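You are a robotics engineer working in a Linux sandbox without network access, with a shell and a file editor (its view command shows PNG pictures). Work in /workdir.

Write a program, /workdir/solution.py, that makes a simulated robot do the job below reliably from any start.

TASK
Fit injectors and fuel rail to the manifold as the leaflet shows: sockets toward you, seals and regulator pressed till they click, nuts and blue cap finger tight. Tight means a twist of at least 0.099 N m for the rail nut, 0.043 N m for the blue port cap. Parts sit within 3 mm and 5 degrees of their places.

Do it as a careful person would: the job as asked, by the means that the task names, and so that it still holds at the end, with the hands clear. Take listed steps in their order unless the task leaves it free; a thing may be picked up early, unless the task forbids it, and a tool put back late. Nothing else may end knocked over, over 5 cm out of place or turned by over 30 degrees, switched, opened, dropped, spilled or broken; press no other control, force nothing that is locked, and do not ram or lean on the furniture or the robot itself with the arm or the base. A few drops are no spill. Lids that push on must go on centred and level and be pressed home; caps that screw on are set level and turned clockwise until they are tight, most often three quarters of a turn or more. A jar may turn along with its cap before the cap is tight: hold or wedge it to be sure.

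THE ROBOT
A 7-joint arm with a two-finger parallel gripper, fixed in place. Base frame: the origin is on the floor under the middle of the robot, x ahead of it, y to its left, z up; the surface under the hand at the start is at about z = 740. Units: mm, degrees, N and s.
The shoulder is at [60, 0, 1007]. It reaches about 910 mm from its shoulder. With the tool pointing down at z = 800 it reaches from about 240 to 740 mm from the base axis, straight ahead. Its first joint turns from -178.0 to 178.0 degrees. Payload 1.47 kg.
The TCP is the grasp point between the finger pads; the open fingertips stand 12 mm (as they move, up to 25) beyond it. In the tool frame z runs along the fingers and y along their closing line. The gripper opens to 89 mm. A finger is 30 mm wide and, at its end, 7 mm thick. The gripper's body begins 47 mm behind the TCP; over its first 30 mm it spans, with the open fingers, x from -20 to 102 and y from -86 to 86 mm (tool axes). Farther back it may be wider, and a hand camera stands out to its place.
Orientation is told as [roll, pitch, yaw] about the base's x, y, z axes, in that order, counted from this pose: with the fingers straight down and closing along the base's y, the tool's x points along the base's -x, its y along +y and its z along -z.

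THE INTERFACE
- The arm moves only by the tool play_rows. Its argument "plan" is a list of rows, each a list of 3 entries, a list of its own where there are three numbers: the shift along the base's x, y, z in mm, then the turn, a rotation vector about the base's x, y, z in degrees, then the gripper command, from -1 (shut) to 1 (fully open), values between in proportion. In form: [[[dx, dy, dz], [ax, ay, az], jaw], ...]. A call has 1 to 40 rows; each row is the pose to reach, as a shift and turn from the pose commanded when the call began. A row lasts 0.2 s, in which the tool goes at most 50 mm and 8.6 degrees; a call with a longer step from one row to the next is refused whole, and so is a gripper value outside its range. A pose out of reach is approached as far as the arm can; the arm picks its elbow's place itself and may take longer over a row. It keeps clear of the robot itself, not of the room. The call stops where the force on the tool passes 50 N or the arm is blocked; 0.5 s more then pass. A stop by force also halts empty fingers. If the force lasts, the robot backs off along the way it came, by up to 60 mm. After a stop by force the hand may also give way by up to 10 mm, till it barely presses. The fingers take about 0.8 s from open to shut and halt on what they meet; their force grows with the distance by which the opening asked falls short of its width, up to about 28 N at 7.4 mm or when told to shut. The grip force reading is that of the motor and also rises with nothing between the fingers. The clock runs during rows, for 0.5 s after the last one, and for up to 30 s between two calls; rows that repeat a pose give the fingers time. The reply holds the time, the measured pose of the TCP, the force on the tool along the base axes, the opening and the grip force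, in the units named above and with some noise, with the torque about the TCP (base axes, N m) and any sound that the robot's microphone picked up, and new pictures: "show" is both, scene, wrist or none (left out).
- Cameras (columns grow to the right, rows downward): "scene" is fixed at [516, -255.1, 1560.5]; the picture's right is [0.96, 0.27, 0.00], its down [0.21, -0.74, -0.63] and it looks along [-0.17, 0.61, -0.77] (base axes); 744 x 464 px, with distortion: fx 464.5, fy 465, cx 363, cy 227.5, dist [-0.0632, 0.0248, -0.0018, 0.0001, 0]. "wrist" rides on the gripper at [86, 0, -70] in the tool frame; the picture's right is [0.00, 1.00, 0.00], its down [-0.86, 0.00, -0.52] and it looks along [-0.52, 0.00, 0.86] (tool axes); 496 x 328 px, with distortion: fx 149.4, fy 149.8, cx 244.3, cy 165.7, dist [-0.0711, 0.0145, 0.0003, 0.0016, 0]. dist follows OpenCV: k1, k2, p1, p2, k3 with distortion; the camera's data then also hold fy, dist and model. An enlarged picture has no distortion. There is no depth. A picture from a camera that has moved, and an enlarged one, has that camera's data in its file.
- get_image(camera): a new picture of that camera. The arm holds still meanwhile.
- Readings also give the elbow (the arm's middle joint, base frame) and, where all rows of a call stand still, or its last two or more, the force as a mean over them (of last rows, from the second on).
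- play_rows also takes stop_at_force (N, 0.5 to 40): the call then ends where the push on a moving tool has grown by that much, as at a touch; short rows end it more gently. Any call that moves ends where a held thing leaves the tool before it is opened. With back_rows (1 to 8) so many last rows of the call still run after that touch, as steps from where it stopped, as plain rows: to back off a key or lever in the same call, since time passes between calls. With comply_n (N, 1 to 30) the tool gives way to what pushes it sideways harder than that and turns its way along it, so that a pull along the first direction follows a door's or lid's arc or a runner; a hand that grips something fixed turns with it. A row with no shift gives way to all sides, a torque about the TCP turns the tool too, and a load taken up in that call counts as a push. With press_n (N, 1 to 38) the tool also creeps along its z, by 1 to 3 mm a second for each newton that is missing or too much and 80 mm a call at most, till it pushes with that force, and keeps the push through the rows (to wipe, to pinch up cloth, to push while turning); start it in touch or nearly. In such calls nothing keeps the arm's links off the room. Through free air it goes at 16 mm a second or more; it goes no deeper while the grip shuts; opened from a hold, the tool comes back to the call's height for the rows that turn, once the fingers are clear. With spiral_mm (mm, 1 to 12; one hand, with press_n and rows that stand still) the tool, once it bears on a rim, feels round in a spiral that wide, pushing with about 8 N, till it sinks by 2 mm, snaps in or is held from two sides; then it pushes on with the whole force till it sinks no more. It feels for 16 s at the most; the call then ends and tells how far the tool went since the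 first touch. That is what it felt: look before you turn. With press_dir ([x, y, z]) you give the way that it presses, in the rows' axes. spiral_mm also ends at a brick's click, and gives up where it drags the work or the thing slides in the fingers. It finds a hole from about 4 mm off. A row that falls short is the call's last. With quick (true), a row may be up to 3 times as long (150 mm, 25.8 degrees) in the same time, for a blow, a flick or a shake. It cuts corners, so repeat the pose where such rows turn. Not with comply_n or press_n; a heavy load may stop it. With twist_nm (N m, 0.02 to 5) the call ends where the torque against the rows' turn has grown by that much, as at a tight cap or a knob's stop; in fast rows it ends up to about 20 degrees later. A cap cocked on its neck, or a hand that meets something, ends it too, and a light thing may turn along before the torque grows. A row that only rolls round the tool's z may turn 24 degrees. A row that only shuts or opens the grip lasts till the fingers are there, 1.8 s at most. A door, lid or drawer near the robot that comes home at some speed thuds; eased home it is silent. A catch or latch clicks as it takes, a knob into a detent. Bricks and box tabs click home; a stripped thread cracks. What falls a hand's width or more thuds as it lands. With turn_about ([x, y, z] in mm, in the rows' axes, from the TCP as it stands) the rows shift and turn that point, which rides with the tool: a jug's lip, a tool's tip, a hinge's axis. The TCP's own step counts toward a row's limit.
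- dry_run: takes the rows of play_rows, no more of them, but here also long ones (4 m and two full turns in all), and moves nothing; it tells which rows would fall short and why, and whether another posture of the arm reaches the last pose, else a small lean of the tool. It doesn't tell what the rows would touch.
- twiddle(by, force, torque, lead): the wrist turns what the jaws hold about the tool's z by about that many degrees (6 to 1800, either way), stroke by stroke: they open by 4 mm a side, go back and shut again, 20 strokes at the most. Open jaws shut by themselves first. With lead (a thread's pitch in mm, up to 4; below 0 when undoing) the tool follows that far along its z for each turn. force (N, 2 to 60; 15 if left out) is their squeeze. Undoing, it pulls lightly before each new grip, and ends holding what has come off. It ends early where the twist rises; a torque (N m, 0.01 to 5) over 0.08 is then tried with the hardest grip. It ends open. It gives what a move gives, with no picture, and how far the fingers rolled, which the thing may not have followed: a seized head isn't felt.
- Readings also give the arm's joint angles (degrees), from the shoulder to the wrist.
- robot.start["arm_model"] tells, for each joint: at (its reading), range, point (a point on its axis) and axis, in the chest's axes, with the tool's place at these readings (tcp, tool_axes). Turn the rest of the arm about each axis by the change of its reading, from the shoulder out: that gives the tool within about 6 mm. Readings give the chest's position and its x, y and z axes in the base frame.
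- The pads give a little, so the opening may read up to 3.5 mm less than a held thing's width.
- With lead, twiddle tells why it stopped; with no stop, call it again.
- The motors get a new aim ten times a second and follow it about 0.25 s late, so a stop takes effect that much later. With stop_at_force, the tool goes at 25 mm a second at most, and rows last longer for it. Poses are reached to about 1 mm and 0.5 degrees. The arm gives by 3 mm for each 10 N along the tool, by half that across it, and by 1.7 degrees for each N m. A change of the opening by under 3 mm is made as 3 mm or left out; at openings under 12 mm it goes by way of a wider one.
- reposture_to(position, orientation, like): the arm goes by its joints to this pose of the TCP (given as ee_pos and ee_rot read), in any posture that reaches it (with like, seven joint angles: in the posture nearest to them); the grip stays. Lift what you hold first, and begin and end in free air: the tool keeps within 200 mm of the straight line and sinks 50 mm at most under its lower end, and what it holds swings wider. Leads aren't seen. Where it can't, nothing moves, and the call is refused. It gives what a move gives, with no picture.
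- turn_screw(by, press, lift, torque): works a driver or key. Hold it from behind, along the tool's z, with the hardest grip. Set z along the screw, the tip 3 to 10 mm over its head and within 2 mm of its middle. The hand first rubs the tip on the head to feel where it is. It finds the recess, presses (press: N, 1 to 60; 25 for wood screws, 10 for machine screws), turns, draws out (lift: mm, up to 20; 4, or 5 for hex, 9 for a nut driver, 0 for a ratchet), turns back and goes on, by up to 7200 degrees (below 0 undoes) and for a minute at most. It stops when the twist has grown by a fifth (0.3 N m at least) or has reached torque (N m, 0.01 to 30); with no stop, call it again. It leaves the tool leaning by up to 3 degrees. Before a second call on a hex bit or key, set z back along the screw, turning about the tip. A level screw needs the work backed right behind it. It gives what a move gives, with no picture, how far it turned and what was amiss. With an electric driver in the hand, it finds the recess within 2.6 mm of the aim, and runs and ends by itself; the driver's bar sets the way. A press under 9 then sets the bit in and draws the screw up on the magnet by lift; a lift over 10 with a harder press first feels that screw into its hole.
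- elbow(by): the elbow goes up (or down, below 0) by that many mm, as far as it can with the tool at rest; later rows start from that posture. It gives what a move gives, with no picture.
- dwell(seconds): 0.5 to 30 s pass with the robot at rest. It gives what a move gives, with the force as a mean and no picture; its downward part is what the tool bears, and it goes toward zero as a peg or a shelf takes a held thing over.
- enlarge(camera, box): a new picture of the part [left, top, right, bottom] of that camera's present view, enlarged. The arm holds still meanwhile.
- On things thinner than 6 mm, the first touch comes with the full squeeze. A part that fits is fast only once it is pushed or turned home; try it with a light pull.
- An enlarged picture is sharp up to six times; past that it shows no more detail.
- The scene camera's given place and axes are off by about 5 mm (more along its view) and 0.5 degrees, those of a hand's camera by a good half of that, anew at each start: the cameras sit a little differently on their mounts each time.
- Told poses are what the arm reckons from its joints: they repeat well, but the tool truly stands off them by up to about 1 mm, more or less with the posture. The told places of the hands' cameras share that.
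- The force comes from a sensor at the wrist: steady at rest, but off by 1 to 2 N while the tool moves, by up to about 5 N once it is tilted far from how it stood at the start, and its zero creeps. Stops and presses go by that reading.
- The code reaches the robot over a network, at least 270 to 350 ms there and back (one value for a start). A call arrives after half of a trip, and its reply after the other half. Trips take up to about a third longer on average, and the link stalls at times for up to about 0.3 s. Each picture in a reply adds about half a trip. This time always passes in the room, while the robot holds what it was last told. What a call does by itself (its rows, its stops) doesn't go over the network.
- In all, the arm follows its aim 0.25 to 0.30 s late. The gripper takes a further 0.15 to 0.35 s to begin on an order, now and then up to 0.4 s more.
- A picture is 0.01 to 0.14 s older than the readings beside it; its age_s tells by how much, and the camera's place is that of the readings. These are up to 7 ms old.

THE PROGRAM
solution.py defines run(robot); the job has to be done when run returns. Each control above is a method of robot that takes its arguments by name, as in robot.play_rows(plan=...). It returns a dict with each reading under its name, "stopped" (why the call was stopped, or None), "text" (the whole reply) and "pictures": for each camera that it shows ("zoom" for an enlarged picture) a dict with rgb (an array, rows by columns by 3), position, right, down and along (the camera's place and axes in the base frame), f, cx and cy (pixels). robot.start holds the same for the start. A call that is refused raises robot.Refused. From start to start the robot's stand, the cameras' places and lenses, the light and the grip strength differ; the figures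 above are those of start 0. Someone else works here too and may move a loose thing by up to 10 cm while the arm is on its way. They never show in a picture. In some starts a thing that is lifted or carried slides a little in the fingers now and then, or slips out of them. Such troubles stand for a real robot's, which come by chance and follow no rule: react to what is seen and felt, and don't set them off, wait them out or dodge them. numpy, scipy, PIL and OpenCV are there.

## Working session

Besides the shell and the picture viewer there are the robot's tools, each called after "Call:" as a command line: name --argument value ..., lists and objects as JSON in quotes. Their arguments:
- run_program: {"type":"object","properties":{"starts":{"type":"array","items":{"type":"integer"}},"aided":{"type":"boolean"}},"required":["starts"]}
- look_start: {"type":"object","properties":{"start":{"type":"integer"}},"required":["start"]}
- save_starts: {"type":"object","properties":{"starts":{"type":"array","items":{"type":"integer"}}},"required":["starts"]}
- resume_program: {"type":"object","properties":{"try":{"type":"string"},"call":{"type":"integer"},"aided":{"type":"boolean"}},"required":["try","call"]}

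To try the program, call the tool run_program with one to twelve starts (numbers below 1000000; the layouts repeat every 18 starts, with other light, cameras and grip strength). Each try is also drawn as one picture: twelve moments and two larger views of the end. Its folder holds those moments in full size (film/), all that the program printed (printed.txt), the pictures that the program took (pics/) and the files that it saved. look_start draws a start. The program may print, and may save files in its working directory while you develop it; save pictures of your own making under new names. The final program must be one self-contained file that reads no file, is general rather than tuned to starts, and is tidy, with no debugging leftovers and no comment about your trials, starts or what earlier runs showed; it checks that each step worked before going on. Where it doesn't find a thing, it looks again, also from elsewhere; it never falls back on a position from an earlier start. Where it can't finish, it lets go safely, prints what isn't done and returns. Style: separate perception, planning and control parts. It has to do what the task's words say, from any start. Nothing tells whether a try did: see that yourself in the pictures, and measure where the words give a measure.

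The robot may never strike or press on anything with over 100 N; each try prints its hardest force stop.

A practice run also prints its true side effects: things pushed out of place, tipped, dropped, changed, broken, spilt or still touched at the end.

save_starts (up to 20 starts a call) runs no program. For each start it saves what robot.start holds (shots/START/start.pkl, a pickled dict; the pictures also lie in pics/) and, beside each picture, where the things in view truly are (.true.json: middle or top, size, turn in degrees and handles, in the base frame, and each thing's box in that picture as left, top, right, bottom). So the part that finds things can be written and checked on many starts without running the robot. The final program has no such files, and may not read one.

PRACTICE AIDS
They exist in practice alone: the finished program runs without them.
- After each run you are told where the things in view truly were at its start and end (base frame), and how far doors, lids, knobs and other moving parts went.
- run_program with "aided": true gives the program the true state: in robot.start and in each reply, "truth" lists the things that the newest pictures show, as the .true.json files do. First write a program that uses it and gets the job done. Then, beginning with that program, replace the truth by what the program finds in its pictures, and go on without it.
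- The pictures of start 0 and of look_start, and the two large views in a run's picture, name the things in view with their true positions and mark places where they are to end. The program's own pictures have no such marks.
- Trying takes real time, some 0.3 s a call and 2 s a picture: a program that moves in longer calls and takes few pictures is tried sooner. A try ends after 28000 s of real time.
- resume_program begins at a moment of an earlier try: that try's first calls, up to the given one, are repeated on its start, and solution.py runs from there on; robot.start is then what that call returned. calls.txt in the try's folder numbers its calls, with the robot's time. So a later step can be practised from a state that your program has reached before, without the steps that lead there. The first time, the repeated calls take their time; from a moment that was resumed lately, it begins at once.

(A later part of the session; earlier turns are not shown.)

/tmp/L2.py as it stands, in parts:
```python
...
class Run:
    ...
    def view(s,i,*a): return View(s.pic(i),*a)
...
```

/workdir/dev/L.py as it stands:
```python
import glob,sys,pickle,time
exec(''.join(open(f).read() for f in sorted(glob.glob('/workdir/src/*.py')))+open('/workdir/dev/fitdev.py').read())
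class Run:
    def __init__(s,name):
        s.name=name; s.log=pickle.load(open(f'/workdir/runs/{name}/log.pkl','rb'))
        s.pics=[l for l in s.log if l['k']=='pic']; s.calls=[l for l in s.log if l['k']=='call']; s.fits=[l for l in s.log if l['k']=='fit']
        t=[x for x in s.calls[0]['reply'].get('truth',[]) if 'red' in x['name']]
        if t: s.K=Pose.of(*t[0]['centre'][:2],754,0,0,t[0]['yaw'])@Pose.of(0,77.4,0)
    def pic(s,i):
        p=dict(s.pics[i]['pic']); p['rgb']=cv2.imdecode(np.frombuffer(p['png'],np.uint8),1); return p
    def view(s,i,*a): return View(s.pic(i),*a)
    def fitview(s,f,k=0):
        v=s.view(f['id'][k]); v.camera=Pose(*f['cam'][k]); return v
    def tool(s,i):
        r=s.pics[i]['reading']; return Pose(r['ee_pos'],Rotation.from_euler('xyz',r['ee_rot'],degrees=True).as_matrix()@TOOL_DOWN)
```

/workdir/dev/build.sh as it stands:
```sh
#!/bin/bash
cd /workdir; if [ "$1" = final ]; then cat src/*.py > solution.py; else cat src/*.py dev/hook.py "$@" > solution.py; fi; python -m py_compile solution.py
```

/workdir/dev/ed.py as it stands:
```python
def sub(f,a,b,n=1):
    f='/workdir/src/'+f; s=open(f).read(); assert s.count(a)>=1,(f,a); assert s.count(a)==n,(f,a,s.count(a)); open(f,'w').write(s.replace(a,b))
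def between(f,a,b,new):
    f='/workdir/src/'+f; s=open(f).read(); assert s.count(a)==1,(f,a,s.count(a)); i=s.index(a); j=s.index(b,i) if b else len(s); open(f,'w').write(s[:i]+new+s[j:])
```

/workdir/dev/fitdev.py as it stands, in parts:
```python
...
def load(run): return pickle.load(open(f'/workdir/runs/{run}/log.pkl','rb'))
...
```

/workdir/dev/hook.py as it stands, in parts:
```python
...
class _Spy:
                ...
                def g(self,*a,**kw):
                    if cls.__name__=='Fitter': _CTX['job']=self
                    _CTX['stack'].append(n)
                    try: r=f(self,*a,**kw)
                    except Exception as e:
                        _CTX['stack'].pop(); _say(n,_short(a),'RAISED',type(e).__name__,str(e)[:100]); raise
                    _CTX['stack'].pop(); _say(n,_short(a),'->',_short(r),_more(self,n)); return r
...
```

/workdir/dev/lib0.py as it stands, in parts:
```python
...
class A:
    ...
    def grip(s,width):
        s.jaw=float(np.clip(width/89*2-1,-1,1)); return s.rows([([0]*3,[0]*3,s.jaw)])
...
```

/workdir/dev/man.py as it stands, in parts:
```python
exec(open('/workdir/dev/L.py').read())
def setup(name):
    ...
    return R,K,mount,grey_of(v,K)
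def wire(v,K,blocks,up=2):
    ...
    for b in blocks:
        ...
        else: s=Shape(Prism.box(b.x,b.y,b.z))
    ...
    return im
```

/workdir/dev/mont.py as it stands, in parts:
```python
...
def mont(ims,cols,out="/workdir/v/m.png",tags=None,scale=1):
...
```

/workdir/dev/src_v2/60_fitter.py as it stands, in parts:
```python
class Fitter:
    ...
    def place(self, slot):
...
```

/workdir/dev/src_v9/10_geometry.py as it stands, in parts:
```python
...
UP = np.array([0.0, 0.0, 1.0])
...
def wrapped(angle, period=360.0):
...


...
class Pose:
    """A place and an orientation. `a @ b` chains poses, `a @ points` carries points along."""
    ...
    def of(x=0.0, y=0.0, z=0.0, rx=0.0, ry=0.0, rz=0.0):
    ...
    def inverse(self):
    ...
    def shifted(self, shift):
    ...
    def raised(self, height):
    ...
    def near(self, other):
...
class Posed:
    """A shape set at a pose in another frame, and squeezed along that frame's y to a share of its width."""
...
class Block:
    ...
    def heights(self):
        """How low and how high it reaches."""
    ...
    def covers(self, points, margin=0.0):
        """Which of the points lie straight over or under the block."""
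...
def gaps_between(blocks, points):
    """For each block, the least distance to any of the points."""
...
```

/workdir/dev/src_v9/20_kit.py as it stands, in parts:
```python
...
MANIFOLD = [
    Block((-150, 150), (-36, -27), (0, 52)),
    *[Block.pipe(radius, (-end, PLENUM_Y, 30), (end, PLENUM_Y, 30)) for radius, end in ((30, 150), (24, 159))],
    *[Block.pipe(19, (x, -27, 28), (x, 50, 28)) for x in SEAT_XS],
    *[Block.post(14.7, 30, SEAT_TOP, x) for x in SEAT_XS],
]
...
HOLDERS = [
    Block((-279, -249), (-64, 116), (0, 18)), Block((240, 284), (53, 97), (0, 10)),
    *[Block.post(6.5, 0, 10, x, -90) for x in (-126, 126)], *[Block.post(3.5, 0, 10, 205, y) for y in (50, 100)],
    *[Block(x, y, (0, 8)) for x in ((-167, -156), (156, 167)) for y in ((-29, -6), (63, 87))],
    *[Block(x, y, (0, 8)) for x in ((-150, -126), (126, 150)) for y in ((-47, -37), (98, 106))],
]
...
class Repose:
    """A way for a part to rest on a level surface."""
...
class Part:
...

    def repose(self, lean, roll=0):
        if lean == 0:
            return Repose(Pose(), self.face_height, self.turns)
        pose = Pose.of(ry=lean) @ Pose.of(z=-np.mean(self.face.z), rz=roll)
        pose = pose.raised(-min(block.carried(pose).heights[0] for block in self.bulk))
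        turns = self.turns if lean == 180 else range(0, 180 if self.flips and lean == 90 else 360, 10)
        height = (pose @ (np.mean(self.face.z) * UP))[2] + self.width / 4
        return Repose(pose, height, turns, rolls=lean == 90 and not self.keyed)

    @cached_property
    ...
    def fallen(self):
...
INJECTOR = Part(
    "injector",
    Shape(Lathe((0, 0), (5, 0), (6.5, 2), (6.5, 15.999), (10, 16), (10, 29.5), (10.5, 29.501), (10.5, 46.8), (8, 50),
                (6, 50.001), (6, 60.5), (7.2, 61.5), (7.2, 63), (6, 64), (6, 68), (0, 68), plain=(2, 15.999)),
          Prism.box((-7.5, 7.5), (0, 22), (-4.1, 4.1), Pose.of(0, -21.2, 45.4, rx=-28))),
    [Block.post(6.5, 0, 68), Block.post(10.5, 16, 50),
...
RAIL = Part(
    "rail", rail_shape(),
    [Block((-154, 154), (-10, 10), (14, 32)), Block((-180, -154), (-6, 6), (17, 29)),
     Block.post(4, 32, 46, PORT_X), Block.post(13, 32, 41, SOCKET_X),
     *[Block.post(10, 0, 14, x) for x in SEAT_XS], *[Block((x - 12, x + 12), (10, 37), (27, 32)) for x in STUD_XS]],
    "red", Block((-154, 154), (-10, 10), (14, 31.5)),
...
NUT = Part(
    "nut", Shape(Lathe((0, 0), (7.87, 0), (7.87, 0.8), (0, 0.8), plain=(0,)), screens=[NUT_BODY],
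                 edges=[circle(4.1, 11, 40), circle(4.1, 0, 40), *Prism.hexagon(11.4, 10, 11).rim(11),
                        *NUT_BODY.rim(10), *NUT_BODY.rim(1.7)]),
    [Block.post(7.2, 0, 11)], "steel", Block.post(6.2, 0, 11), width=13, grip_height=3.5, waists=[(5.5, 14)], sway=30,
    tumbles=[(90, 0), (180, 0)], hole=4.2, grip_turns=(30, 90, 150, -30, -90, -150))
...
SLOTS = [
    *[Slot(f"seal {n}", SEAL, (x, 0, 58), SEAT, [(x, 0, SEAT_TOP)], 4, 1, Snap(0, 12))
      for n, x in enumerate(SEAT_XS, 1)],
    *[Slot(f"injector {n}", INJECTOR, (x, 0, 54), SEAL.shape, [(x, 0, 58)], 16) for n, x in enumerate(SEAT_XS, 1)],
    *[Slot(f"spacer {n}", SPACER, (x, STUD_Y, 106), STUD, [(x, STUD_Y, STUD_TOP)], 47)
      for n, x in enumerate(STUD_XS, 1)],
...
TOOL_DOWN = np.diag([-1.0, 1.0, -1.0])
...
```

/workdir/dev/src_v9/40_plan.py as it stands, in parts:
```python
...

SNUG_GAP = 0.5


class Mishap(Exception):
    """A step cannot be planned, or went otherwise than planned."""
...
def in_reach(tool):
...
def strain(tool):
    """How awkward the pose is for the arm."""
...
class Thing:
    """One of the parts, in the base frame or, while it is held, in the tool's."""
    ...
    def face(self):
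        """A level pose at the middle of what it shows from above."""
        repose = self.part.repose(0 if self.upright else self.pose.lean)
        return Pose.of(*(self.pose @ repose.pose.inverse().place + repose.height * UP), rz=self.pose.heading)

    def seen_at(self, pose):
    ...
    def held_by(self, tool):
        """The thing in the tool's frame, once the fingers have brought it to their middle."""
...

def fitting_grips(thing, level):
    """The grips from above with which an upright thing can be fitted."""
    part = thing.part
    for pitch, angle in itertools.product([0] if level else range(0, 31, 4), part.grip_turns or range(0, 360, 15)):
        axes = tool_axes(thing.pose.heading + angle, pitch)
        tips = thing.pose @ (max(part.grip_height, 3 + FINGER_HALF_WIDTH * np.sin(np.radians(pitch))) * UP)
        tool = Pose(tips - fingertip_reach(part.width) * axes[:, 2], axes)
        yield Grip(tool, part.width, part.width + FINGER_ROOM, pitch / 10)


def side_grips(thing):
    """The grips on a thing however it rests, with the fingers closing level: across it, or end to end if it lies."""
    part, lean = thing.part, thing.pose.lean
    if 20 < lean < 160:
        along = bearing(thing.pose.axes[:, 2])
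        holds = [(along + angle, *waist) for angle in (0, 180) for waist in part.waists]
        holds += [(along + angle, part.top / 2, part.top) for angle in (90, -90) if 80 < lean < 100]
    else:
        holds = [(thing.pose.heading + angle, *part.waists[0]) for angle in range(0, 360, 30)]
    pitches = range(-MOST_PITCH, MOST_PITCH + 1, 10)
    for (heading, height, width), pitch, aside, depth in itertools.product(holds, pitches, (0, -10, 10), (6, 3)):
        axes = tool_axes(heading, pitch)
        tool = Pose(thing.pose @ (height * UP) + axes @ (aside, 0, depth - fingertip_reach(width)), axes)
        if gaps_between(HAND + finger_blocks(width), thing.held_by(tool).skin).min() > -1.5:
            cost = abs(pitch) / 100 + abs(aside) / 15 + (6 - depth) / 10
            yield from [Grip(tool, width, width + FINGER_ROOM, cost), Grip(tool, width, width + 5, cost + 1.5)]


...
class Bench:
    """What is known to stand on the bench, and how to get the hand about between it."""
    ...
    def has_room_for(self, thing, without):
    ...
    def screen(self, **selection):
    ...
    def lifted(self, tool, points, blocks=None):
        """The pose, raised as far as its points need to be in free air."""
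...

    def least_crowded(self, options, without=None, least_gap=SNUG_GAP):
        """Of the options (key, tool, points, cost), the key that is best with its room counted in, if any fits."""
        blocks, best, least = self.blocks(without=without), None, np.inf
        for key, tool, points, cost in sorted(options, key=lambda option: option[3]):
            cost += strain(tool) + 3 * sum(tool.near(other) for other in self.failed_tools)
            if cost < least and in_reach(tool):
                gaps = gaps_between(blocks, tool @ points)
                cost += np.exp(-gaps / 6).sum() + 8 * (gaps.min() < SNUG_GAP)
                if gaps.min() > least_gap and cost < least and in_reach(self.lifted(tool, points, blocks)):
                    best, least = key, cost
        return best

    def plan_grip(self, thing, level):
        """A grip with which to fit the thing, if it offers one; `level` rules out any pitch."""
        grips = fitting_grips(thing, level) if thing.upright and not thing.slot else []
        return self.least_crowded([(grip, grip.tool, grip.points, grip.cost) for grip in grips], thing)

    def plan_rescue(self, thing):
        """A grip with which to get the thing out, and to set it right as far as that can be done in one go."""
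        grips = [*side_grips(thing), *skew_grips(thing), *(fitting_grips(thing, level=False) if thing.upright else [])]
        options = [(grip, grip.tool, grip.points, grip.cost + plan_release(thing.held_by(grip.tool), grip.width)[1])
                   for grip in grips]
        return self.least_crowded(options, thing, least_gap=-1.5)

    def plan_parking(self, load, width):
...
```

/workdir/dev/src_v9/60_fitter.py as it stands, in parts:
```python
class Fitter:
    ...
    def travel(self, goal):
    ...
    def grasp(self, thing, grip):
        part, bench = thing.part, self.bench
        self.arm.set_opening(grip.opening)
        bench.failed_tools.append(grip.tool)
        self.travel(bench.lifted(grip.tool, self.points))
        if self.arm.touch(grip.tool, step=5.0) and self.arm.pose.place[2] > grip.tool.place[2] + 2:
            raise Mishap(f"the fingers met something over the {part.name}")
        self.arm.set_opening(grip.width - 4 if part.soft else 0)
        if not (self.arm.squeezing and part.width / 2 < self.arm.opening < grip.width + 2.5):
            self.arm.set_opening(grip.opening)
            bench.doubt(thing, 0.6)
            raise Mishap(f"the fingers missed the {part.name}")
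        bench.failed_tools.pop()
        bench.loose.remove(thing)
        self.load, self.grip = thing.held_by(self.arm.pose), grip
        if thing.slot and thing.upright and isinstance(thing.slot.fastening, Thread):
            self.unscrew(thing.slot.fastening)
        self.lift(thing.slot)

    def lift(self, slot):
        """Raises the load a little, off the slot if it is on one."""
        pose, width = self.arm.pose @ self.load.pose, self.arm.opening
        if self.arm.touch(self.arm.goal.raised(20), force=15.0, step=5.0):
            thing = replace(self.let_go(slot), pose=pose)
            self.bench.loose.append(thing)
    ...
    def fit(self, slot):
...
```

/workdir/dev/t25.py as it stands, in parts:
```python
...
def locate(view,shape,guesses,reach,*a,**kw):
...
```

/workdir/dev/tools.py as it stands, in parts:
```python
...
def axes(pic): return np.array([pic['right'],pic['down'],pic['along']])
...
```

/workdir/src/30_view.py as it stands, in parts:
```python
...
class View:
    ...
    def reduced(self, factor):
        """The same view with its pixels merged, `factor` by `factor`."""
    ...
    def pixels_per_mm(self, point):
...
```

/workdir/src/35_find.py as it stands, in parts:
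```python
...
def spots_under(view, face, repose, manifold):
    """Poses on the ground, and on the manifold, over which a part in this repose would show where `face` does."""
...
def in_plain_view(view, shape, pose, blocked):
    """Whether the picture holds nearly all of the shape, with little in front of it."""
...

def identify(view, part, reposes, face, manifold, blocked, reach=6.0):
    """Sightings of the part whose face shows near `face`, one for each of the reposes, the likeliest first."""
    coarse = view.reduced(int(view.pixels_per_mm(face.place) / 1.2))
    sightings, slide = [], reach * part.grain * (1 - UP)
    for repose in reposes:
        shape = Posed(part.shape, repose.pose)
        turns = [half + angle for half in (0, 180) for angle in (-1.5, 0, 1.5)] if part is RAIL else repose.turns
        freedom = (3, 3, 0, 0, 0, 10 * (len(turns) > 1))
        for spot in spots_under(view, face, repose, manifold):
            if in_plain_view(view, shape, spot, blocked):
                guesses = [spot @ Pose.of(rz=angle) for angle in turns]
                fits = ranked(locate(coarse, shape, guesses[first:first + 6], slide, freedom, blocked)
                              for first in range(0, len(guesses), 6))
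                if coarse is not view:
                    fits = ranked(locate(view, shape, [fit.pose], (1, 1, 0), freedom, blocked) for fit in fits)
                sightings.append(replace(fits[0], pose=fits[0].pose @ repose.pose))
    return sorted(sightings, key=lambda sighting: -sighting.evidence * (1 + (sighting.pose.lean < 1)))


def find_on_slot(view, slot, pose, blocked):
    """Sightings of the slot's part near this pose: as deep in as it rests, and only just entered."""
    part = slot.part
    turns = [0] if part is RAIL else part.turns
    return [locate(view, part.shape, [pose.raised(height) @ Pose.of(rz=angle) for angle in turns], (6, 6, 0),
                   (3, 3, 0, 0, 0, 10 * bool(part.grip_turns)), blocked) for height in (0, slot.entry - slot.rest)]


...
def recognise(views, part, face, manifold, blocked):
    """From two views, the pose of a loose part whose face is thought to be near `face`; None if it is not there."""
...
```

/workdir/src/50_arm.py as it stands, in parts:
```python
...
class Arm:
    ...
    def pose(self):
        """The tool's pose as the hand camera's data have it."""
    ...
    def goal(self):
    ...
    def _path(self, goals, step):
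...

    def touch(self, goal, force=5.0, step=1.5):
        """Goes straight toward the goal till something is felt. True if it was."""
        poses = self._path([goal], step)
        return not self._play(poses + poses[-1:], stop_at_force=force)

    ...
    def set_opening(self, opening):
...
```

```bash
cd /workdir && python - <<'EOF'
import sys; sys.path.insert(0,'dev')
from ed import *
between('35_find.py','def identify(','def find_on_slot(','''def best_fit(view, coarse, shape, guesses, reach, freedom, blocked):
    """The sighting that does best in the view and in its coarse copy together, starting from the guesses."""
    roughs = [locate(coarse, shape, guesses[first:first + 6], reach, freedom, blocked)
              for first in range(0, len(guesses), 6)]
    fits = [rough if coarse is view else locate(view, shape, [rough.pose], (1, 1, 0), freedom, blocked)
            for rough in roughs]
    return fits[np.argmax([rough.evidence + fit.evidence for rough, fit in zip(roughs, fits)])]


def identify(view, part, reposes, face, manifold, blocked, reach=6.0):
    """Sightings of the part whose face shows near `face`, one for each of the reposes, the likeliest first."""
    coarse = view.reduced(int(view.pixels_per_mm(face.place) / 1.2))
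    sightings, slide = [], reach * part.grain * (1 - UP)
    for repose in reposes:
        shape = Posed(part.shape, repose.pose)
        turns = [half + angle for half in (0, 180) for angle in (-1.5, 0, 1.5)] if part is RAIL else repose.turns
        freedom = (3, 3, 0, 0, 0, 10 * (len(turns) > 1))
        for spot in spots_under(view, face, repose, manifold):
            if in_plain_view(view, shape, spot, blocked):
                guesses = [spot @ Pose.of(rz=angle) for angle in turns]
                sighting = best_fit(view, coarse, shape, guesses, slide, freedom, blocked)
                sightings.append(replace(sighting, pose=sighting.pose @ repose.pose))
    return sorted(sightings, key=lambda sighting: -sighting.evidence * (1 + (sighting.pose.lean < 1)))


''')
EOF
python dev/story.py 032_start36 | grep -n "nut" | cut -c1-200 | head -40; cat dev/calls.py
```

```text
1:0 SCENARIO [('drop', 'injector 1'), ('drop', 'injector 3'), ('drop', 'nut 2'), ('hover', 'blue cap')]
88:537 examine (nut[206 -49 0]h77l0) -> nut[207 -50 0]h119l0
89:541 grasp (nut[207 -50 0]h119l0,G(p0,w13/25)) -> None nut[-0 -0 28]h-90l179 w13 f27
93:556 screw_home (nut 1) -> None
94:566 examine (nut[207 -0 0]h-6l0) -> nut[207 -0 -0]h-0l0
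95:570 grasp (nut[207 -0 -0]h-0l0,G(p0,w13/25)) -> None nut[0 0 28]h29l179 w13 f28
96:572 DROPPED nut [183 5 189]h39l180
97:572 still_holds () -> False nut[0 0 28]h29l179 w0 f22
98:579 survey nut[164 23 6] TRUE nut(209,-1,25)t0y0 nut(164,21,5)t0y8
100:588 examine (nut[163 23 0]h3l0) -> nut[163 22 0]h8l0
101:590 grasp (nut[163 22 0]h8l0,G(p28,w13/25)) ! the fingers met something over the nut
102:590 rescue (nut[163 22 0]h8l0) ! the fingers met something over the nut
103:597 survey nut[163 23 6] TRUE nut(164,21,5)t0y8
105:605 examine (nut[163 23 0]h5l0) -> nut[163 22 0]h8l0
106:607 grasp (nut[163 22 0]h8l0,G(p28,w13/25)) ! the fingers met something over the nut
107:607 rescue (nut[163 22 0]h8l0) ! the fingers met something over the nut
108:614 survey nut[163 23 6] TRUE nut(164,21,5)t0y8
110:622 examine (nut[163 23 0]h10l0) -> nut[163 22 0]h8l0
111:624 grasp (nut[163 22 0]h8l0,G(p28,w13/25)) ! the fingers met something over the nut
112:624 rescue (nut[163 22 0]h8l0) ! the fingers met something over the nut
113:631 survey nut[163 23 6] TRUE nut(164,21,5)t0y8
115:642 examine (nut[162 23 0]h0l0) -> nut[163 22 0]h8l0
116:644 grasp (nut[163 22 0]h8l0,G(p28,w13/25)) ! the fingers met something over the nut
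117:644 rescue (nut[163 22 0]h8l0) ! the fingers met something over the nut
118:651 survey nut[163 23 6] TRUE nut(164,21,5)t0y8
120:659 examine (nut[163 23 0]h4l0) -> nut[163 22 0]h8l0
121:662 grasp (nut[163 22 0]h8l0,G(p60,w14/19)) ! the fingers met something over the nut
122:662 rescue (nut[163 22 0]h8l0) ! the fingers met something over the nut
123:669 survey nut[163 23 6] TRUE nut(164,21,5)t0y8
125:678 examine (nut[163 23 0]h9l0) -> nut[163 22 -0]h8l0
126:680 grasp (nut[163 22 -0]h8l0,G(p28,w13/25)) ! the fingers met something over the nut
127:680 rescue (nut[163 22 -0]h8l0) ! the fingers met something over the nut
128:687 survey nut[163 23 6] TRUE nut(164,21,5)t0y8
130:698 examine (nut[163 23 0]h7l0) -> nut[163 22 -0]h7l0
131:700 grasp (nut[163 22 -0]h7l0,G(p28,w13/25)) ! the fingers met something over the nut
132:700 rescue (nut[163 22 -0]h7l0) ! the fingers met something over the nut
133:707 survey nut[163 23 6] TRUE nut(164,21,5)t0y8
135:715 examine (nut[162 23 0]h11l0) -> nut[163 22 0]h8l0
136:718 grasp (nut[163 22 0]h8l0,G(p-20,w14/20)) ! the fingers met something over the nut
137:718 rescue (nut[163 22 0]h8l0) ! the fingers met something over the nut
exec(open('/workdir/dev/L.py').read())
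R=Run(sys.argv[1]); a,b=int(sys.argv[2]),int(sys.argv[3])
for c in R.calls[a:b+1]:
    r=c['reply']
    if 'ee_pos' not in r: print(c['call'],c['name'],[i for i,p in enumerate(R.pics) if p['call']==c['call']]); continue
    K=Pose(*r['K']); kw=dict(c['kw']); pl=kw.pop('plan',None)
    print(c['call'],c['stack'][-1:],f"t{r['time']}",K.inverse()@r['ee_pos'],'F',np.array(r.get('mean force',r['ft_force']))@K.axes,'w',r['grip_width'],r['grip_force'],(len(pl),np.array(pl[-1][0])@K.axes) if pl else '',kw or '',(r['stopped'] or '')[:int(sys.argv[4]) if len(sys.argv)>4 else 45],[l for l in r['text'].split('\n') if l.startswith('heard')] or '')
```

```bash
cd /workdir && python dev/calls.py 032_start36 586 591 | cut -c1-220; python dev/calls.py 032_start36 660 662| cut -c1-220;  python dev/calls.py 032_start36 716 718| cut -c1-220; cat > dev/t26.py <<'EOF'
exec(open('/workdir/dev/man.py').read())
R,K,mount,grey=setup('032_start36')
ids=[i for i,q in enumerate(R.pics) if 580<=q['call']<=588]+[i for i,q in enumerate(R.pics) if 573<=q['call']<=579][:1]
print(ids)
ims=[wire(R.view(i,mount,grey),K,MANIFOLD+HOLDERS,up=1) for i in ids[-6:]]
mont(ims,3)
for c in (590,662,718):
    r=R.calls[c]['reply']; T=K.inverse()@Pose(r['ee_pos'],Rotation.from_euler('xyz',r['ee_rot'],degrees=True).as_matrix()@TOOL_DOWN); print(T.place,T.axes[:,2],T.axes[:,0],np.array(r['torque'])@K.axes,r['joint angles'])
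EOF
python dev/t26.py
```

```text
586 enlarge [163]
587 ['examine'] t1577.4 [164.31  24.18 189.52] F [-0.05 -0.66 -1.1 ] w 24.8 0.1 (12, array([-0.07, 85.98, 74.9 ]))   
588 enlarge [164]
589 ['grasp'] t1605.0 [175.2   19.07 188.12] F [-0.04 -1.12 -1.25] w 24.8 0.0 (18, array([10.89, -4.93, -1.63]))   
590 ['grasp'] t1607.3 [175.43  19.28 163.32] F [ 0.36 -1.   -0.6 ] w 24.8 0.0 (33, array([  -0.03,   -0.02, -155.75])) {'stop_at_force': 5.0} stopped in row 7: the force on the tool chang 
591 ['empty_hand'] t1608.8 [174.63  19.27 188.12] F [ 0.05 -0.94 -1.2 ] w 24.8 0.0 (3, array([ 0.  ,  0.  , 24.78]))   
660 ['grasp'] t1911.2 [163.9   23.84 189.52] F [-0.21 -1.14 -1.2 ] w 18.7 0.0 (1, array([0., 0., 0.]))   
661 ['grasp'] t1916.5 [177.66  25.36 185.52] F [ 0.09 -0.73 -1.24] w 18.7 0.0 (22, array([14.05,  1.75, -4.21]))   
662 ['grasp'] t1919.2 [177.89  25.58 151.72] F [ 0.64 -0.7  -0.9 ] w 18.7 0.0 (33, array([   0.03,    0.  , -159.64])) {'stop_at_force': 5.0} stopped in row 9: the force on the tool chang 
716 ['grasp'] t2149.1 [163.89  23.61 189.32] F [-0.45 -0.79 -1.41] w 20.2 0.0 (1, array([0., 0., 0.]))   
717 ['grasp'] t2154.6 [171.63  21.5  189.22] F [-0.38 -0.66 -1.37] w 20.2 0.2 (23, array([ 7.95, -1.72, -0.44]))   
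718 ['grasp'] t2156.9 [172.21  21.52 163.82] F [ 0.03 -0.36 -1.3 ] w 20.2 0.0 (34, array([  -0.02,    0.  , -161.64])) {'stop_at_force': 5.0} stopped in row 7: the force on the tool chang 
[161, 162, 163, 164, 158]
[175.43  19.28 163.32] [-0.44  0.17 -0.88] [-0.82  0.32  0.47] [ 0.15 -0.   -0.11] [4.3, 4.8, 0.1, 122.5, 33.0, 59.1, -111.9]
[177.89  25.58 151.72] [-0.86 -0.13 -0.5 ] [-0.49 -0.07  0.87] [ 0.02  0.17 -0.16] [-12.1, 35.6, 9.5, 90.5, 37.0, 98.2, -139.4]
[172.21  21.52 163.82] [-0.33  0.08 -0.94] [ 0.91 -0.23 -0.34] [ 0.09  0.01 -0.06] [8.4, 5.4, -0.3, 120.0, 23.3, 59.3, 70.2]
```

View /workdir/v/m.png

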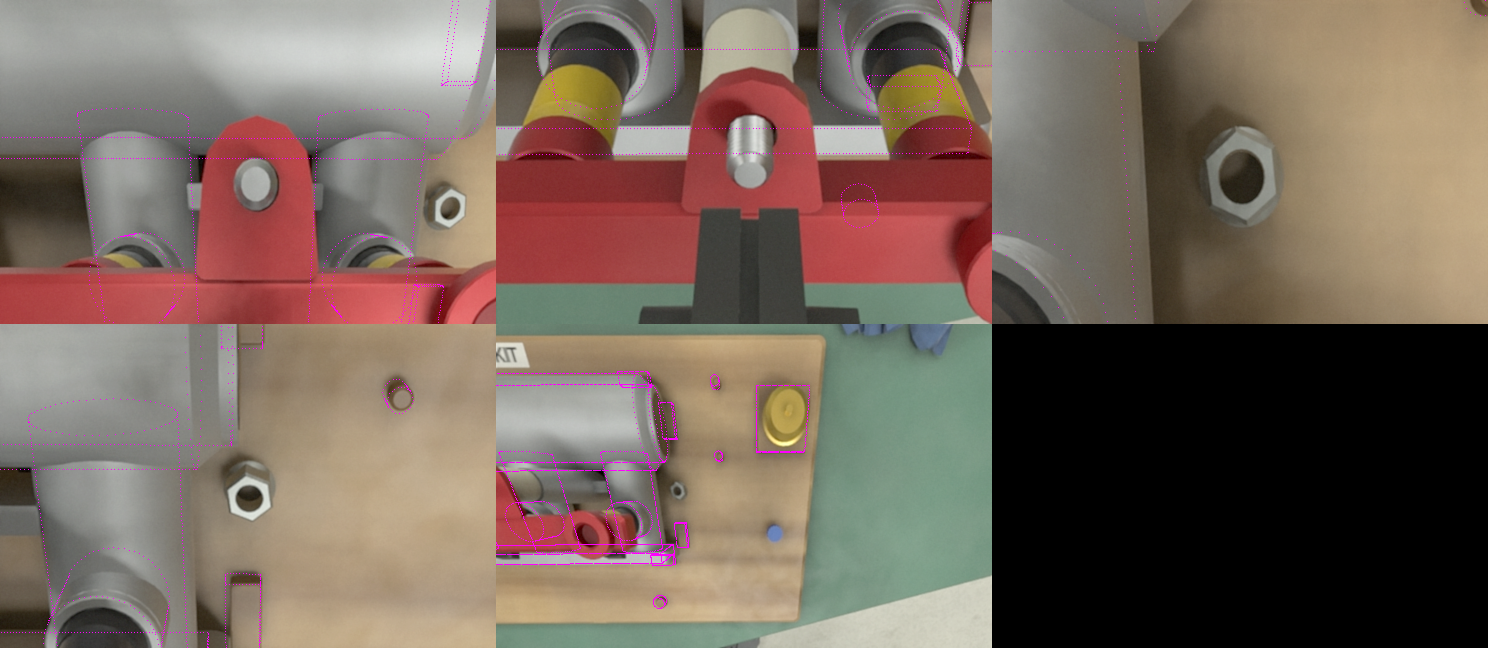

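```bash
cd /workdir && python - <<'EOF'
import sys; sys.path.insert(0,'dev')
from ed import *
between('40_plan.py','    def least_crowded(','    def plan_grip(','''    def least_crowded(self, options, without=None, least_gap=SNUG_GAP, most_retreat=0):
        """Of the options (key, tool, points, cost), the key that is best with its room counted in, if any fits."""
        blocks, best, least = self.blocks(without=without), None, np.inf
        for key, tool, points, cost in sorted(options, key=lambda option: option[3]):
            cost += strain(tool) + 3 * sum(tool.near(other) for other in self.failed_tools)
            if cost < least and in_reach(tool):
                gaps = gaps_between(blocks, tool @ points)
                cost += np.exp(-gaps / 6).sum() + 8 * (gaps.min() < SNUG_GAP)
                if gaps.min() > least_gap and cost < least:
                    back = retreat(tool, points, blocks)
                    if back <= most_retreat and in_reach(self.lifted(tool @ Pose.of(z=-back), points, blocks)):
                        best, least = key, cost
        return best

''')
sub('40_plan.py','''        return self.least_crowded(options, thing, least_gap=-1.5)
''','''        return self.least_crowded(options, thing, -TOLERATED_OVERLAP, MOST_RETREAT)
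''')
sub('40_plan.py','''SNUG_GAP = 0.5
''','''SNUG_GAP, TOLERATED_OVERLAP = 0.5, 1.5
MOST_RETREAT = 120
''')
sub('40_plan.py','''thing.held_by(tool).skin).min() > -1.5:''','''thing.held_by(tool).skin).min() > -TOLERATED_OVERLAP:''')
sub('40_plan.py','''def fitting_grips(''','''def retreat(tool, points, blocks):
    """How far the hand has to draw back along its fingers till none of the blocks overhangs it."""
    for back in range(0, MOST_RETREAT + 1, 10):
        drawn = tool @ Pose.of(z=-back) @ points
        if back and gaps_between(blocks, drawn).min() < -TOLERATED_OVERLAP:
            break
        if not any(block.covers(drawn[drawn[:, 2] < block.heights.mean()], SNUG_GAP).any() for block in blocks):
            return back
    return np.inf


def fitting_grips(''')
sub('50_arm.py','''    def touch(self, goal, force=5.0, step=1.5):
        """Goes straight toward the goal till something is felt. True if it was."""
        poses = self._path([goal], step)
''','''    def touch(self, *goals, force=5.0, step=1.5):
        """Goes straight toward each goal in turn till something is felt. True if it was."""
        poses = self._path(goals, step)
''')
sub('60_fitter.py','''        part, bench = thing.part, self.bench
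        self.arm.set_opening(grip.opening)
        bench.failed_tools.append(grip.tool)
        self.travel(bench.lifted(grip.tool, self.points))
        if self.arm.touch(grip.tool, step=5.0) and self.arm.pose.place[2] > grip.tool.place[2] + 2:
            raise Mishap(f"the fingers met something over the {part.name}")
        self.arm.set_opening(grip.width - 4 if part.soft else 0)
        if not (self.arm.squeezing and part.width / 2 < self.arm.opening < grip.width + 2.5):
            self.arm.set_opening(grip.opening)
''','''        part, bench = thing.part, self.bench
        back = retreat(grip.tool, grip.points, bench.blocks(without=thing))
        approach = grip.tool @ Pose.of(z=-back)
        self.arm.set_opening(grip.opening)
        bench.failed_tools.append(grip.tool)
        self.travel(bench.lifted(approach, self.points))
        if self.arm.touch(approach, grip.tool, step=5.0) and self.arm.pose.place[2] > grip.tool.place[2] + 2:
            self.draw_back(back)
            raise Mishap(f"the fingers met something over the {part.name}")
        self.arm.set_opening(grip.width - 4 if part.soft else 0)
        if not (self.arm.squeezing and part.width / 2 < self.arm.opening < grip.width + 2.5):
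            self.arm.set_opening(grip.opening)
            self.draw_back(back)
''')
sub('60_fitter.py','''        self.lift(thing.slot)

    def lift(self, slot):
        """Raises the load a little, off the slot if it is on one."""
        pose, width = self.arm.pose @ self.load.pose, self.arm.opening
        if self.arm.touch(self.arm.goal.raised(20), force=15.0, step=5.0):
''','''        self.lift(thing.slot, back)

    def draw_back(self, back):
        """Takes the hand back along its fingers, then up a little. True if something held it up."""
        drawn = self.arm.goal @ Pose.of(z=-back)
        return self.arm.touch(drawn, drawn.raised(20), force=15.0, step=5.0)

    def lift(self, slot, back=0):
        """Raises the load a little, off the slot if it is on one."""
        pose, width = self.arm.pose @ self.load.pose, self.arm.opening
        if self.draw_back(back):
''')
EOF
cat dev/t12.py; timeout 560 python dev/t12.py | cut -c1-250
```

```text
# plan the whole normal job in every layout
exec(open('/workdir/dev/man.py').read())
def tray(K):
    T=[(INJECTOR,-264,-49+50*i,2) for i in range(4)]+[(SEAL,-207,-49+50*i,0) for i in range(4)]+[(NUT,207,-49,0),(NUT,207,1,0),(SPACER,205,50,0),(SPACER,205,100,0),(CAP,258,-15,0),(REGULATOR,262,75,2),(RAIL,0,-90.7,0)]
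    return [Thing(p,K@Pose.of(x,y,z)) for p,x,y,z in T]
if __name__=='__main__':
  seen=[]
  for n in range(18):
    S=pickle.load(open(f'/workdir/shots/{n}/start.pkl','rb'))
    import json
    T=[json.load(open(f)) for f in glob.glob(f'/workdir/shots/{n}/**/*scene*.true.json',recursive=True)][0]
    T=T if isinstance(T,list) else T.get('things',T)
    t=[x for x in T if 'red' in x['name']][0]
    K=Pose.of(*t['centre'][:2],754,0,0,t['yaw'])@Pose.of(0,78.8,0)
    if any(np.linalg.norm(K.place-k.place)<3 for k in seen): continue
    seen.append(K); B=Bench(K); B.loose=tray(K); msg=f'{n} {K.place.round()} {K.heading:.0f}:'; t0=time.time()
    for slot in SLOTS:
        th=B.choose(slot.part); g=B.plan_grip(th,isinstance(slot.fastening,Thread))
        if not g: msg+=f' [{slot.name} NO GRIP]'; B.loose.remove(th); B.fitted[slot]=Thing(slot.part,K@Pose(slot.home),slot); continue
        load=th.held_by(g.tool); B.loose.remove(th)
        gap=gaps_between(B.blocks(fixtures=[b for b in FIXTURES if b not in GROUND]),g.tool@hand_points(g.opening)).min()
        try:
            rest=B.plan_setting((K@Pose(slot.home)).raised(slot.rest),load,g.opening); tool=rest@load.pose.inverse()
            gap2=gaps_between(B.blocks(),tool@hand_points(g.opening)).min()
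            B.fitted[slot]=Thing(slot.part,rest,slot)
            msg+=f' {slot.name[:3]} p{np.degrees(np.arcsin(g.tool.axes[2,0])):.0f} h{wrapped(g.tool.heading-K.heading):.0f}>{wrapped(tool.heading-K.heading):.0f} g{gap:.0f}/{gap2:.0f}{"" if in_reach(tool) else " FAR"};'
            if isinstance(slot.fastening,Snap): B.plan_press(B.fitted[slot],slot.fastening)
        except Mishap as e: msg+=f' [{e}]'
    print(msg,'%.0fs'%(time.time()-t0),flush=True)
0 [411. 271. 754.] -61: sea p0 h-180>60 g12/4; sea p0 h-180>120 g12/4; sea p0 h-180>60 g12/4; sea p0 h-180>120 g13/4; inj p0 h90>90 g15/5; inj p0 h90>90 g15/5; inj p0 h90>90 g15/5; inj p0 h90>90 g7/5; spa p0 h0>120 g12/11; spa p0 h0>60 g13/11; rai p0
1 [ 447. -134.  754.] -106: sea p0 h-180>60 g12/4; sea p0 h-180>120 g12/4; sea p0 h-180>60 g12/4; sea p0 h-180>120 g13/4; inj p0 h90>90 g15/5; inj p0 h90>90 g15/5; inj p0 h90>90 g15/5; inj p0 h90>90 g7/5; spa p0 h-0>120 g12/11; spa p0 h-0>60 g13/11; 
2 [511. 271. 754.] -61: sea p0 h-180>60 g12/4; sea p0 h-180>120 g12/4; sea p0 h-180>60 g12/4; sea p0 h-180>120 g13/4; inj p0 h90>90 g15/5; inj p0 h90>90 g15/5; inj p0 h90>90 g15/5; inj p0 h90>90 g7/5; spa p0 h0>120 g12/11; spa p0 h0>60 g13/11; rai p0
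3 [510. 321. 754.] -61: sea p0 h-180>60 g12/4; sea p0 h-180>120 g12/4; sea p0 h-180>60 g12/4; sea p4 h165>120 g16/4; inj p0 h90>90 g15/5; inj p0 h90>90 g15/5; inj p0 h90>90 g15/5; inj p8 h90>90 g18/7; spa p0 h0>120 g12/11; spa p0 h0>60 g13/11; rai p0
4 [461. 271. 754.] -61: sea p0 h-180>60 g12/4; sea p0 h-180>120 g12/4; sea p0 h-180>60 g12/4; sea p0 h-180>120 g13/4; inj p0 h90>90 g15/5; inj p0 h90>90 g15/5; inj p0 h90>90 g15/5; inj p0 h90>90 g7/5; spa p0 h0>120 g12/11; spa p0 h0>60 g13/11; rai p0
5 [411. 371. 754.] -61: sea p0 h-180>60 g12/4; sea p0 h-180>135 g12/4; sea p0 h-180>60 g12/4; sea p0 h-180>120 g13/4; inj p0 h90>90 g15/5; inj p0 h90>90 g15/5; inj p0 h90>90 g15/5; inj p8 h90>90 g18/7; spa p0 h0>120 g12/11; spa p0 h0>120 g13/11; rai 
6 [511. 371. 754.] -61: sea p0 h-180>60 g12/4; sea p0 h-180>120 g12/4; sea p4 h-180>60 g12/4; sea p16 h150>105 g17/5; inj p0 h90>90 g15/5; inj p0 h90>90 g15/5; inj p8 h90>90 g15/7; inj p20 h90>90 g15/10; spa p0 h0>120 g12/11; spa p0 h0>120 g13/11; ra
```

```bash
cd /workdir && python dev/story.py 032_start38 | grep -n -i "inj" | cut -c1-220 | tail -42 | head -30
```

```text
85:545 survey nut[207 -49 6]l180 inj[-171 41 20]l66 TRUE inj(-87,-6,20)t123y86 inj(-171,38,13)t66y17
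87:549 examine (inj[-126 -0 53]h-0l0) -> inj[-125 -0 53]h-0l0
88:553 examine (inj[-42 -0 53]h-0l0) -> inj[-41 -0 54]h0l0
89:561 examine (inj[-180 70 5]h18l66) -> None
90:565 examine (inj[-180 70 5]h18l66) -> None
91:569 examine (inj[-180 70 5]h18l66) -> None
92:569 track_down (inj[-180 70 5]h18l66,None) ! the injector is not where it was seen
93:590 survey inj[-171 41 20]l66 TRUE inj(-87,-6,20)t123y86 inj(-171,38,13)t66y17
95:594 examine (inj[-126 -0 53]h-0l0) -> inj[-125 0 54]h-1l0
96:598 examine (inj[-42 -0 53]h-0l0) -> inj[-41 -0 53]h0l0
97:606 examine (inj[-181 70 5]h18l66) -> None
98:610 examine (inj[-181 70 5]h18l66) -> None
99:614 examine (inj[-181 70 5]h18l66) -> None
100:614 track_down (inj[-181 70 5]h18l66,None) ! the injector is not where it was seen
101:635 survey nut[-184 61 7]l90 inj[-171 41 20]l66 TRUE inj(-87,-6,20)t123y86 inj(-171,38,13)t66y17
103:639 examine (inj[-126 -0 53]h-0l0) -> inj[-125 -0 53]h0l0
104:643 examine (inj[-42 -0 53]h-0l0) -> inj[-41 -0 53]h0l0
105:651 examine (inj[-180 70 5]h18l66) -> None
106:655 examine (inj[-180 70 5]h18l66) -> None
107:659 examine (inj[-180 70 5]h18l66) -> None
108:659 track_down (inj[-180 70 5]h18l66,None) ! the injector is not where it was seen
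109:682 survey inj[-171 41 20]l66 TRUE inj(-87,-6,20)t123y86 inj(-171,38,13)t66y17
111:686 examine (inj[-126 -0 53]h-0l0) -> inj[-126 -0 54]h1l0
112:690 examine (inj[-42 -0 53]h-0l0) -> inj[-42 0 54]h0l0
113:698 examine (inj[-180 70 5]h18l66) -> None
114:702 examine (inj[-180 70 5]h18l66) -> None
115:706 examine (inj[-180 70 5]h18l66) -> None
116:706 track_down (inj[-180 70 5]h18l66,None) ! the injector is not where it was seen
117:727 survey inj[-79 3 34] nut[-184 58 7]l90 inj[-171 41 20]l66 TRUE inj(-87,-6,20)t123y86 inj(-171,38,13)t66y17
119:731 examine (inj[-126 -0 53]h-0l0) -> inj[-126 -0 53]h1l0
```

```bash
cd /workdir && timeout 500 python dev/t12.py | grep -o -E "NO GRIP|FAR|\[the[^]]*\]|[0-9]+s$" | tr '\n' ' '; cat > dev/t26.py <<'EOF'
exec(open('/workdir/dev/man.py').read())
R,K,mount,grey=setup('032_start38')
ids=[i for i,q in enumerate(R.pics) if 558<=q['call']<=569]
print(ids)
mont([R.pic(i)['rgb'] for i in ids],3)
B=Bench(K); th=Thing(INJECTOR,K@Pose.of(-180,70,5))
for f in R.fits:
    if f['call']==561 and len(f['id'])==2: 
        p=K.inverse()@Pose(*f['pose']); print('  ',f['id'],f['shape'],(p@(34*UP)).round(1),round(p.heading),round(p.lean),round(f['support'],2))
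EOF
python dev/t26.py
```

```text
8s 8s 9s 9s 8s 8s 9s [223, 224, 225, 226, 227, 228]
   [223, 224] INJECTOR.shape [-167.6   42.3   77.1] 23 0 0.13
   [223, 224] INJECTOR.shape [-167.8   42.4   71.6] 21 0 0.16
   [223, 224] INJECTOR.shape [-159.5   40.3   34.7] 19 0 0.16
   [223, 224] INJECTOR.shape [-159.8   40.4   39. ] 17 0 0.16
   [223, 224] INJECTOR.shape [-167.6   42.3   77.1] 23 0 0.13
   [223, 224] INJECTOR.shape [-167.8   42.4   71.6] 21 0 0.16
   [223, 224] INJECTOR.shape [-159.5   40.3   34.7] 19 0 0.16
   [223, 224] INJECTOR.shape [-159.8   40.4   39. ] 17 0 0.16
   [223, 224] INJECTOR.shape [-166.7   45.9   63.5] 12 66 0.15
   [223, 224] INJECTOR.shape [-166.6   46.2   57.9] 13 68 0.19
   [223, 224] INJECTOR.shape [-151.4   49.9   54.2] -83 90 0.15
   [223, 224] INJECTOR.shape [-150.    49.9   47.7] -84 89 0.19
   [223, 224] INJECTOR.shape [-151.    50.2   55.7] 98 90 0.11
   [223, 224] INJECTOR.shape [-150.3   50.4   51.7] 100 91 0.16
   [223, 224] INJECTOR.shape [-167.6   42.3   77.1] 23 0 0.13
   [223, 224] INJECTOR.shape [-167.8   42.4   71.6] 21 0 0.16
   [223, 224] INJECTOR.shape [-159.5   40.3   34.7] 19 0 0.16
   [223, 224] INJECTOR.shape [-159.8   40.4   39. ] 17 0 0.16
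   [223, 224] INJECTOR.shape [-166.7   45.9   63.5] 12 66 0.15
   [223, 224] INJECTOR.shape [-166.6   46.2   57.9] 13 68 0.19
   [223, 224] INJECTOR.shape [-151.4   49.9   54.2] -83 90 0.15
   [223, 224] INJECTOR.shape [-150.    49.9   47.7] -84 89 0.19
   [223, 224] INJECTOR.shape [-151.    50.2   55.7] 98 90 0.11
   [223, 224] INJECTOR.shape [-150.3   50.4   51.7] 100 91 0.16
```

View /workdir/v/m.png

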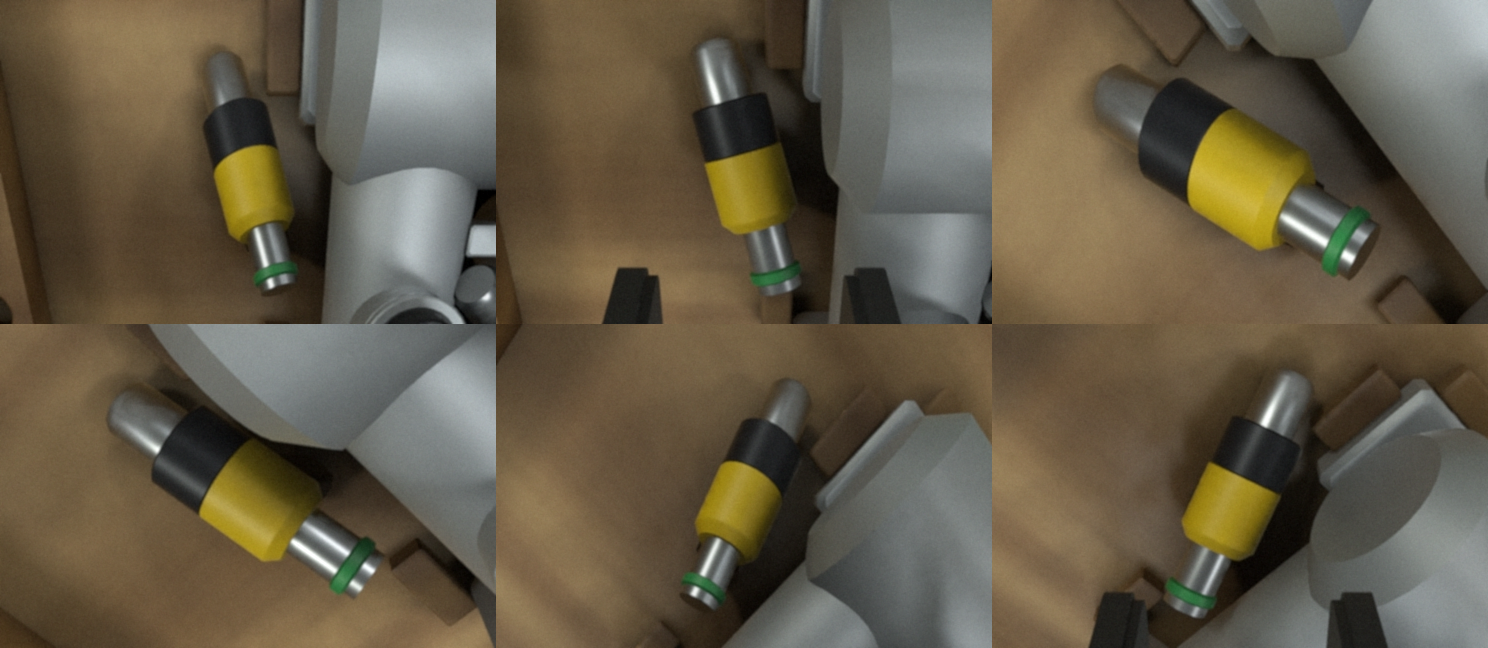

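```bash
cd /workdir && python - <<'EOF'
import sys; sys.path.insert(0,'dev')
from ed import *
sub('40_plan.py','''        repose = self.part.repose(0 if self.upright else self.pose.lean)
        return Pose.of(*(self.pose @ repose.pose.inverse().place + repose.height * UP), rz=self.pose.heading)
''','''        place = self.pose @ (self.part.face_height * UP) if self.upright else self.part.tumbled_face(self.pose)
        return Pose.of(*place, rz=self.pose.heading)
''')
sub('20_kit.py','''    def repose(self, lean, roll=0):
''','''    def tumbled_face(self, pose):
        """The middle of what it shows from above when it is off its foot."""
        return pose @ (np.mean(self.face.z) * UP) + self.width / 4 * UP

    def repose(self, lean, roll=0):
''')
sub('20_kit.py','''        height = (pose @ (np.mean(self.face.z) * UP))[2] + self.width / 4
        return Repose(pose, height, turns, rolls=lean == 90 and not self.keyed)
''','''        return Repose(pose, self.tumbled_face(pose)[2], turns, rolls=lean == 90 and not self.keyed)
''')
EOF
cat > dev/t26.py <<'EOF'
exec(open('/workdir/dev/man.py').read())
R,K,mount,grey=setup('032_start38')
B=Bench(K); B.fitted={s:Thing(s.part,K@Pose(s.home),s) for s in SLOTS[:6]}
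rep=INJECTOR.fallen[3]
for h in range(0,360,2):
    p=Pose.of(rz=h)@rep.pose
    if abs(wrapped(p.heading-18))<1.5: break
p=p.shifted(np.array((-180,70,5))-p.place); th=Thing(INJECTOR,K@p); print(K.inverse()@th.middle,K.inverse()@th.face.place)
for a in (223,225,227):
    views=[R.view(i,mount,grey) for i in (a,a+1)]; t=time.time()
    s=recognise(views,INJECTOR,th.face,K,B.screen()); print(s and (K.inverse()@Thing(INJECTOR,s.pose).middle,s.pose.lean,s.support),time.time()-t)
    if s:
        x=Thing(INJECTOR,s.pose); B.loose=[x]; t=time.time(); g=B.plan_rescue(x); print(B.has_room_for(x,x),g and (K.inverse()@g.tool.axes[:,2]-K.inverse()@np.zeros(3),g.width,retreat(g.tool,g.points,B.blocks(without=x))),time.time()-t); B.loose=[]
R,K,mount,grey=setup('032_start36')
B=Bench(K); B.fitted={s:Thing(s.part,K@Pose(s.home),s) for s in SLOTS[:12]}
for xy in ((163,22),(170,10),(180,0),(190,-20),(-170,20),(-185,0),(-195,10),(100,-55),(160,-50)):
    x=Thing(NUT,K@Pose.of(*xy,0,rz=8)); B.loose=[x]; t=time.time(); f=B.plan_grip(x,True); g=B.plan_rescue(x)
    print(xy,bool(f),g and ((g.tool.axes[:,2]@K.axes).round(2),g.width,retreat(g.tool,g.points,B.blocks(without=x))),round(time.time()-t))
EOF
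python dev/t26.py
```

```text
[-170.4    40.46   18.83] [-168.99   36.12   26.11]
(array([-171.64,   40.81,   19.58]), 67.60197496463944, np.float64(0.48398576512455516)) 21.62789511680603
True (array([ 0.34,  0.01, -0.94]), np.float64(54.551651266063686), 0) 3.6554477214813232
(array([-171.62,   40.69,   19.04]), 66.48048243455037, np.float64(0.4969915764139591)) 19.997467756271362
True (array([ 0.34,  0.01, -0.94]), np.float64(54.21470984944301), 0) 3.6718127727508545
(array([-171.39,   40.56,   19.66]), 66.2804495863525, np.float64(0.5497076023391813)) 21.414718627929688
True (array([ 0.34,  0.01, -0.94]), np.float64(54.09825670235227), 0) 3.7497806549072266
(163, 22) False (array([-0.44,  0.18, -0.88]), 13, 30) 24
(170, 10) False (array([-0.86, -0.12, -0.5 ]), 14, 0) 23
(180, 0) False (array([-0.64, -0.09, -0.77]), 14, 0) 24
(190, -20) False (array([-0.34, -0.05, -0.94]), 14, 0) 16
(-170, 20) False None 21
(-185, 0) False (array([ 0.86,  0.12, -0.5 ]), 14, 20) 22
(-195, 10) False (array([ 0.22,  0.17, -0.96]), 13, 50) 16
(100, -55) False (array([ 0.,  0., -1.]), np.float64(10.16307976183981), 0) 23
(160, -50) False (array([-0.44,  0.18, -0.88]), 13, 0) 24
```

```bash
cd /workdir && awk 'length>120{print FILENAME": "FNR}' src/*.py; python -m pyflakes --version 2>/dev/null; dev/build.sh && cp -r src dev/src_v10; tail -5 solution.py
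```

```text
def run(robot):
    t0=_time.time()
    try: _run(_Spy(robot))
    finally:
        _say('real',round(_time.time()-t0),'s'); _pk.dump(_LOG,open('log.pkl','wb'))
```

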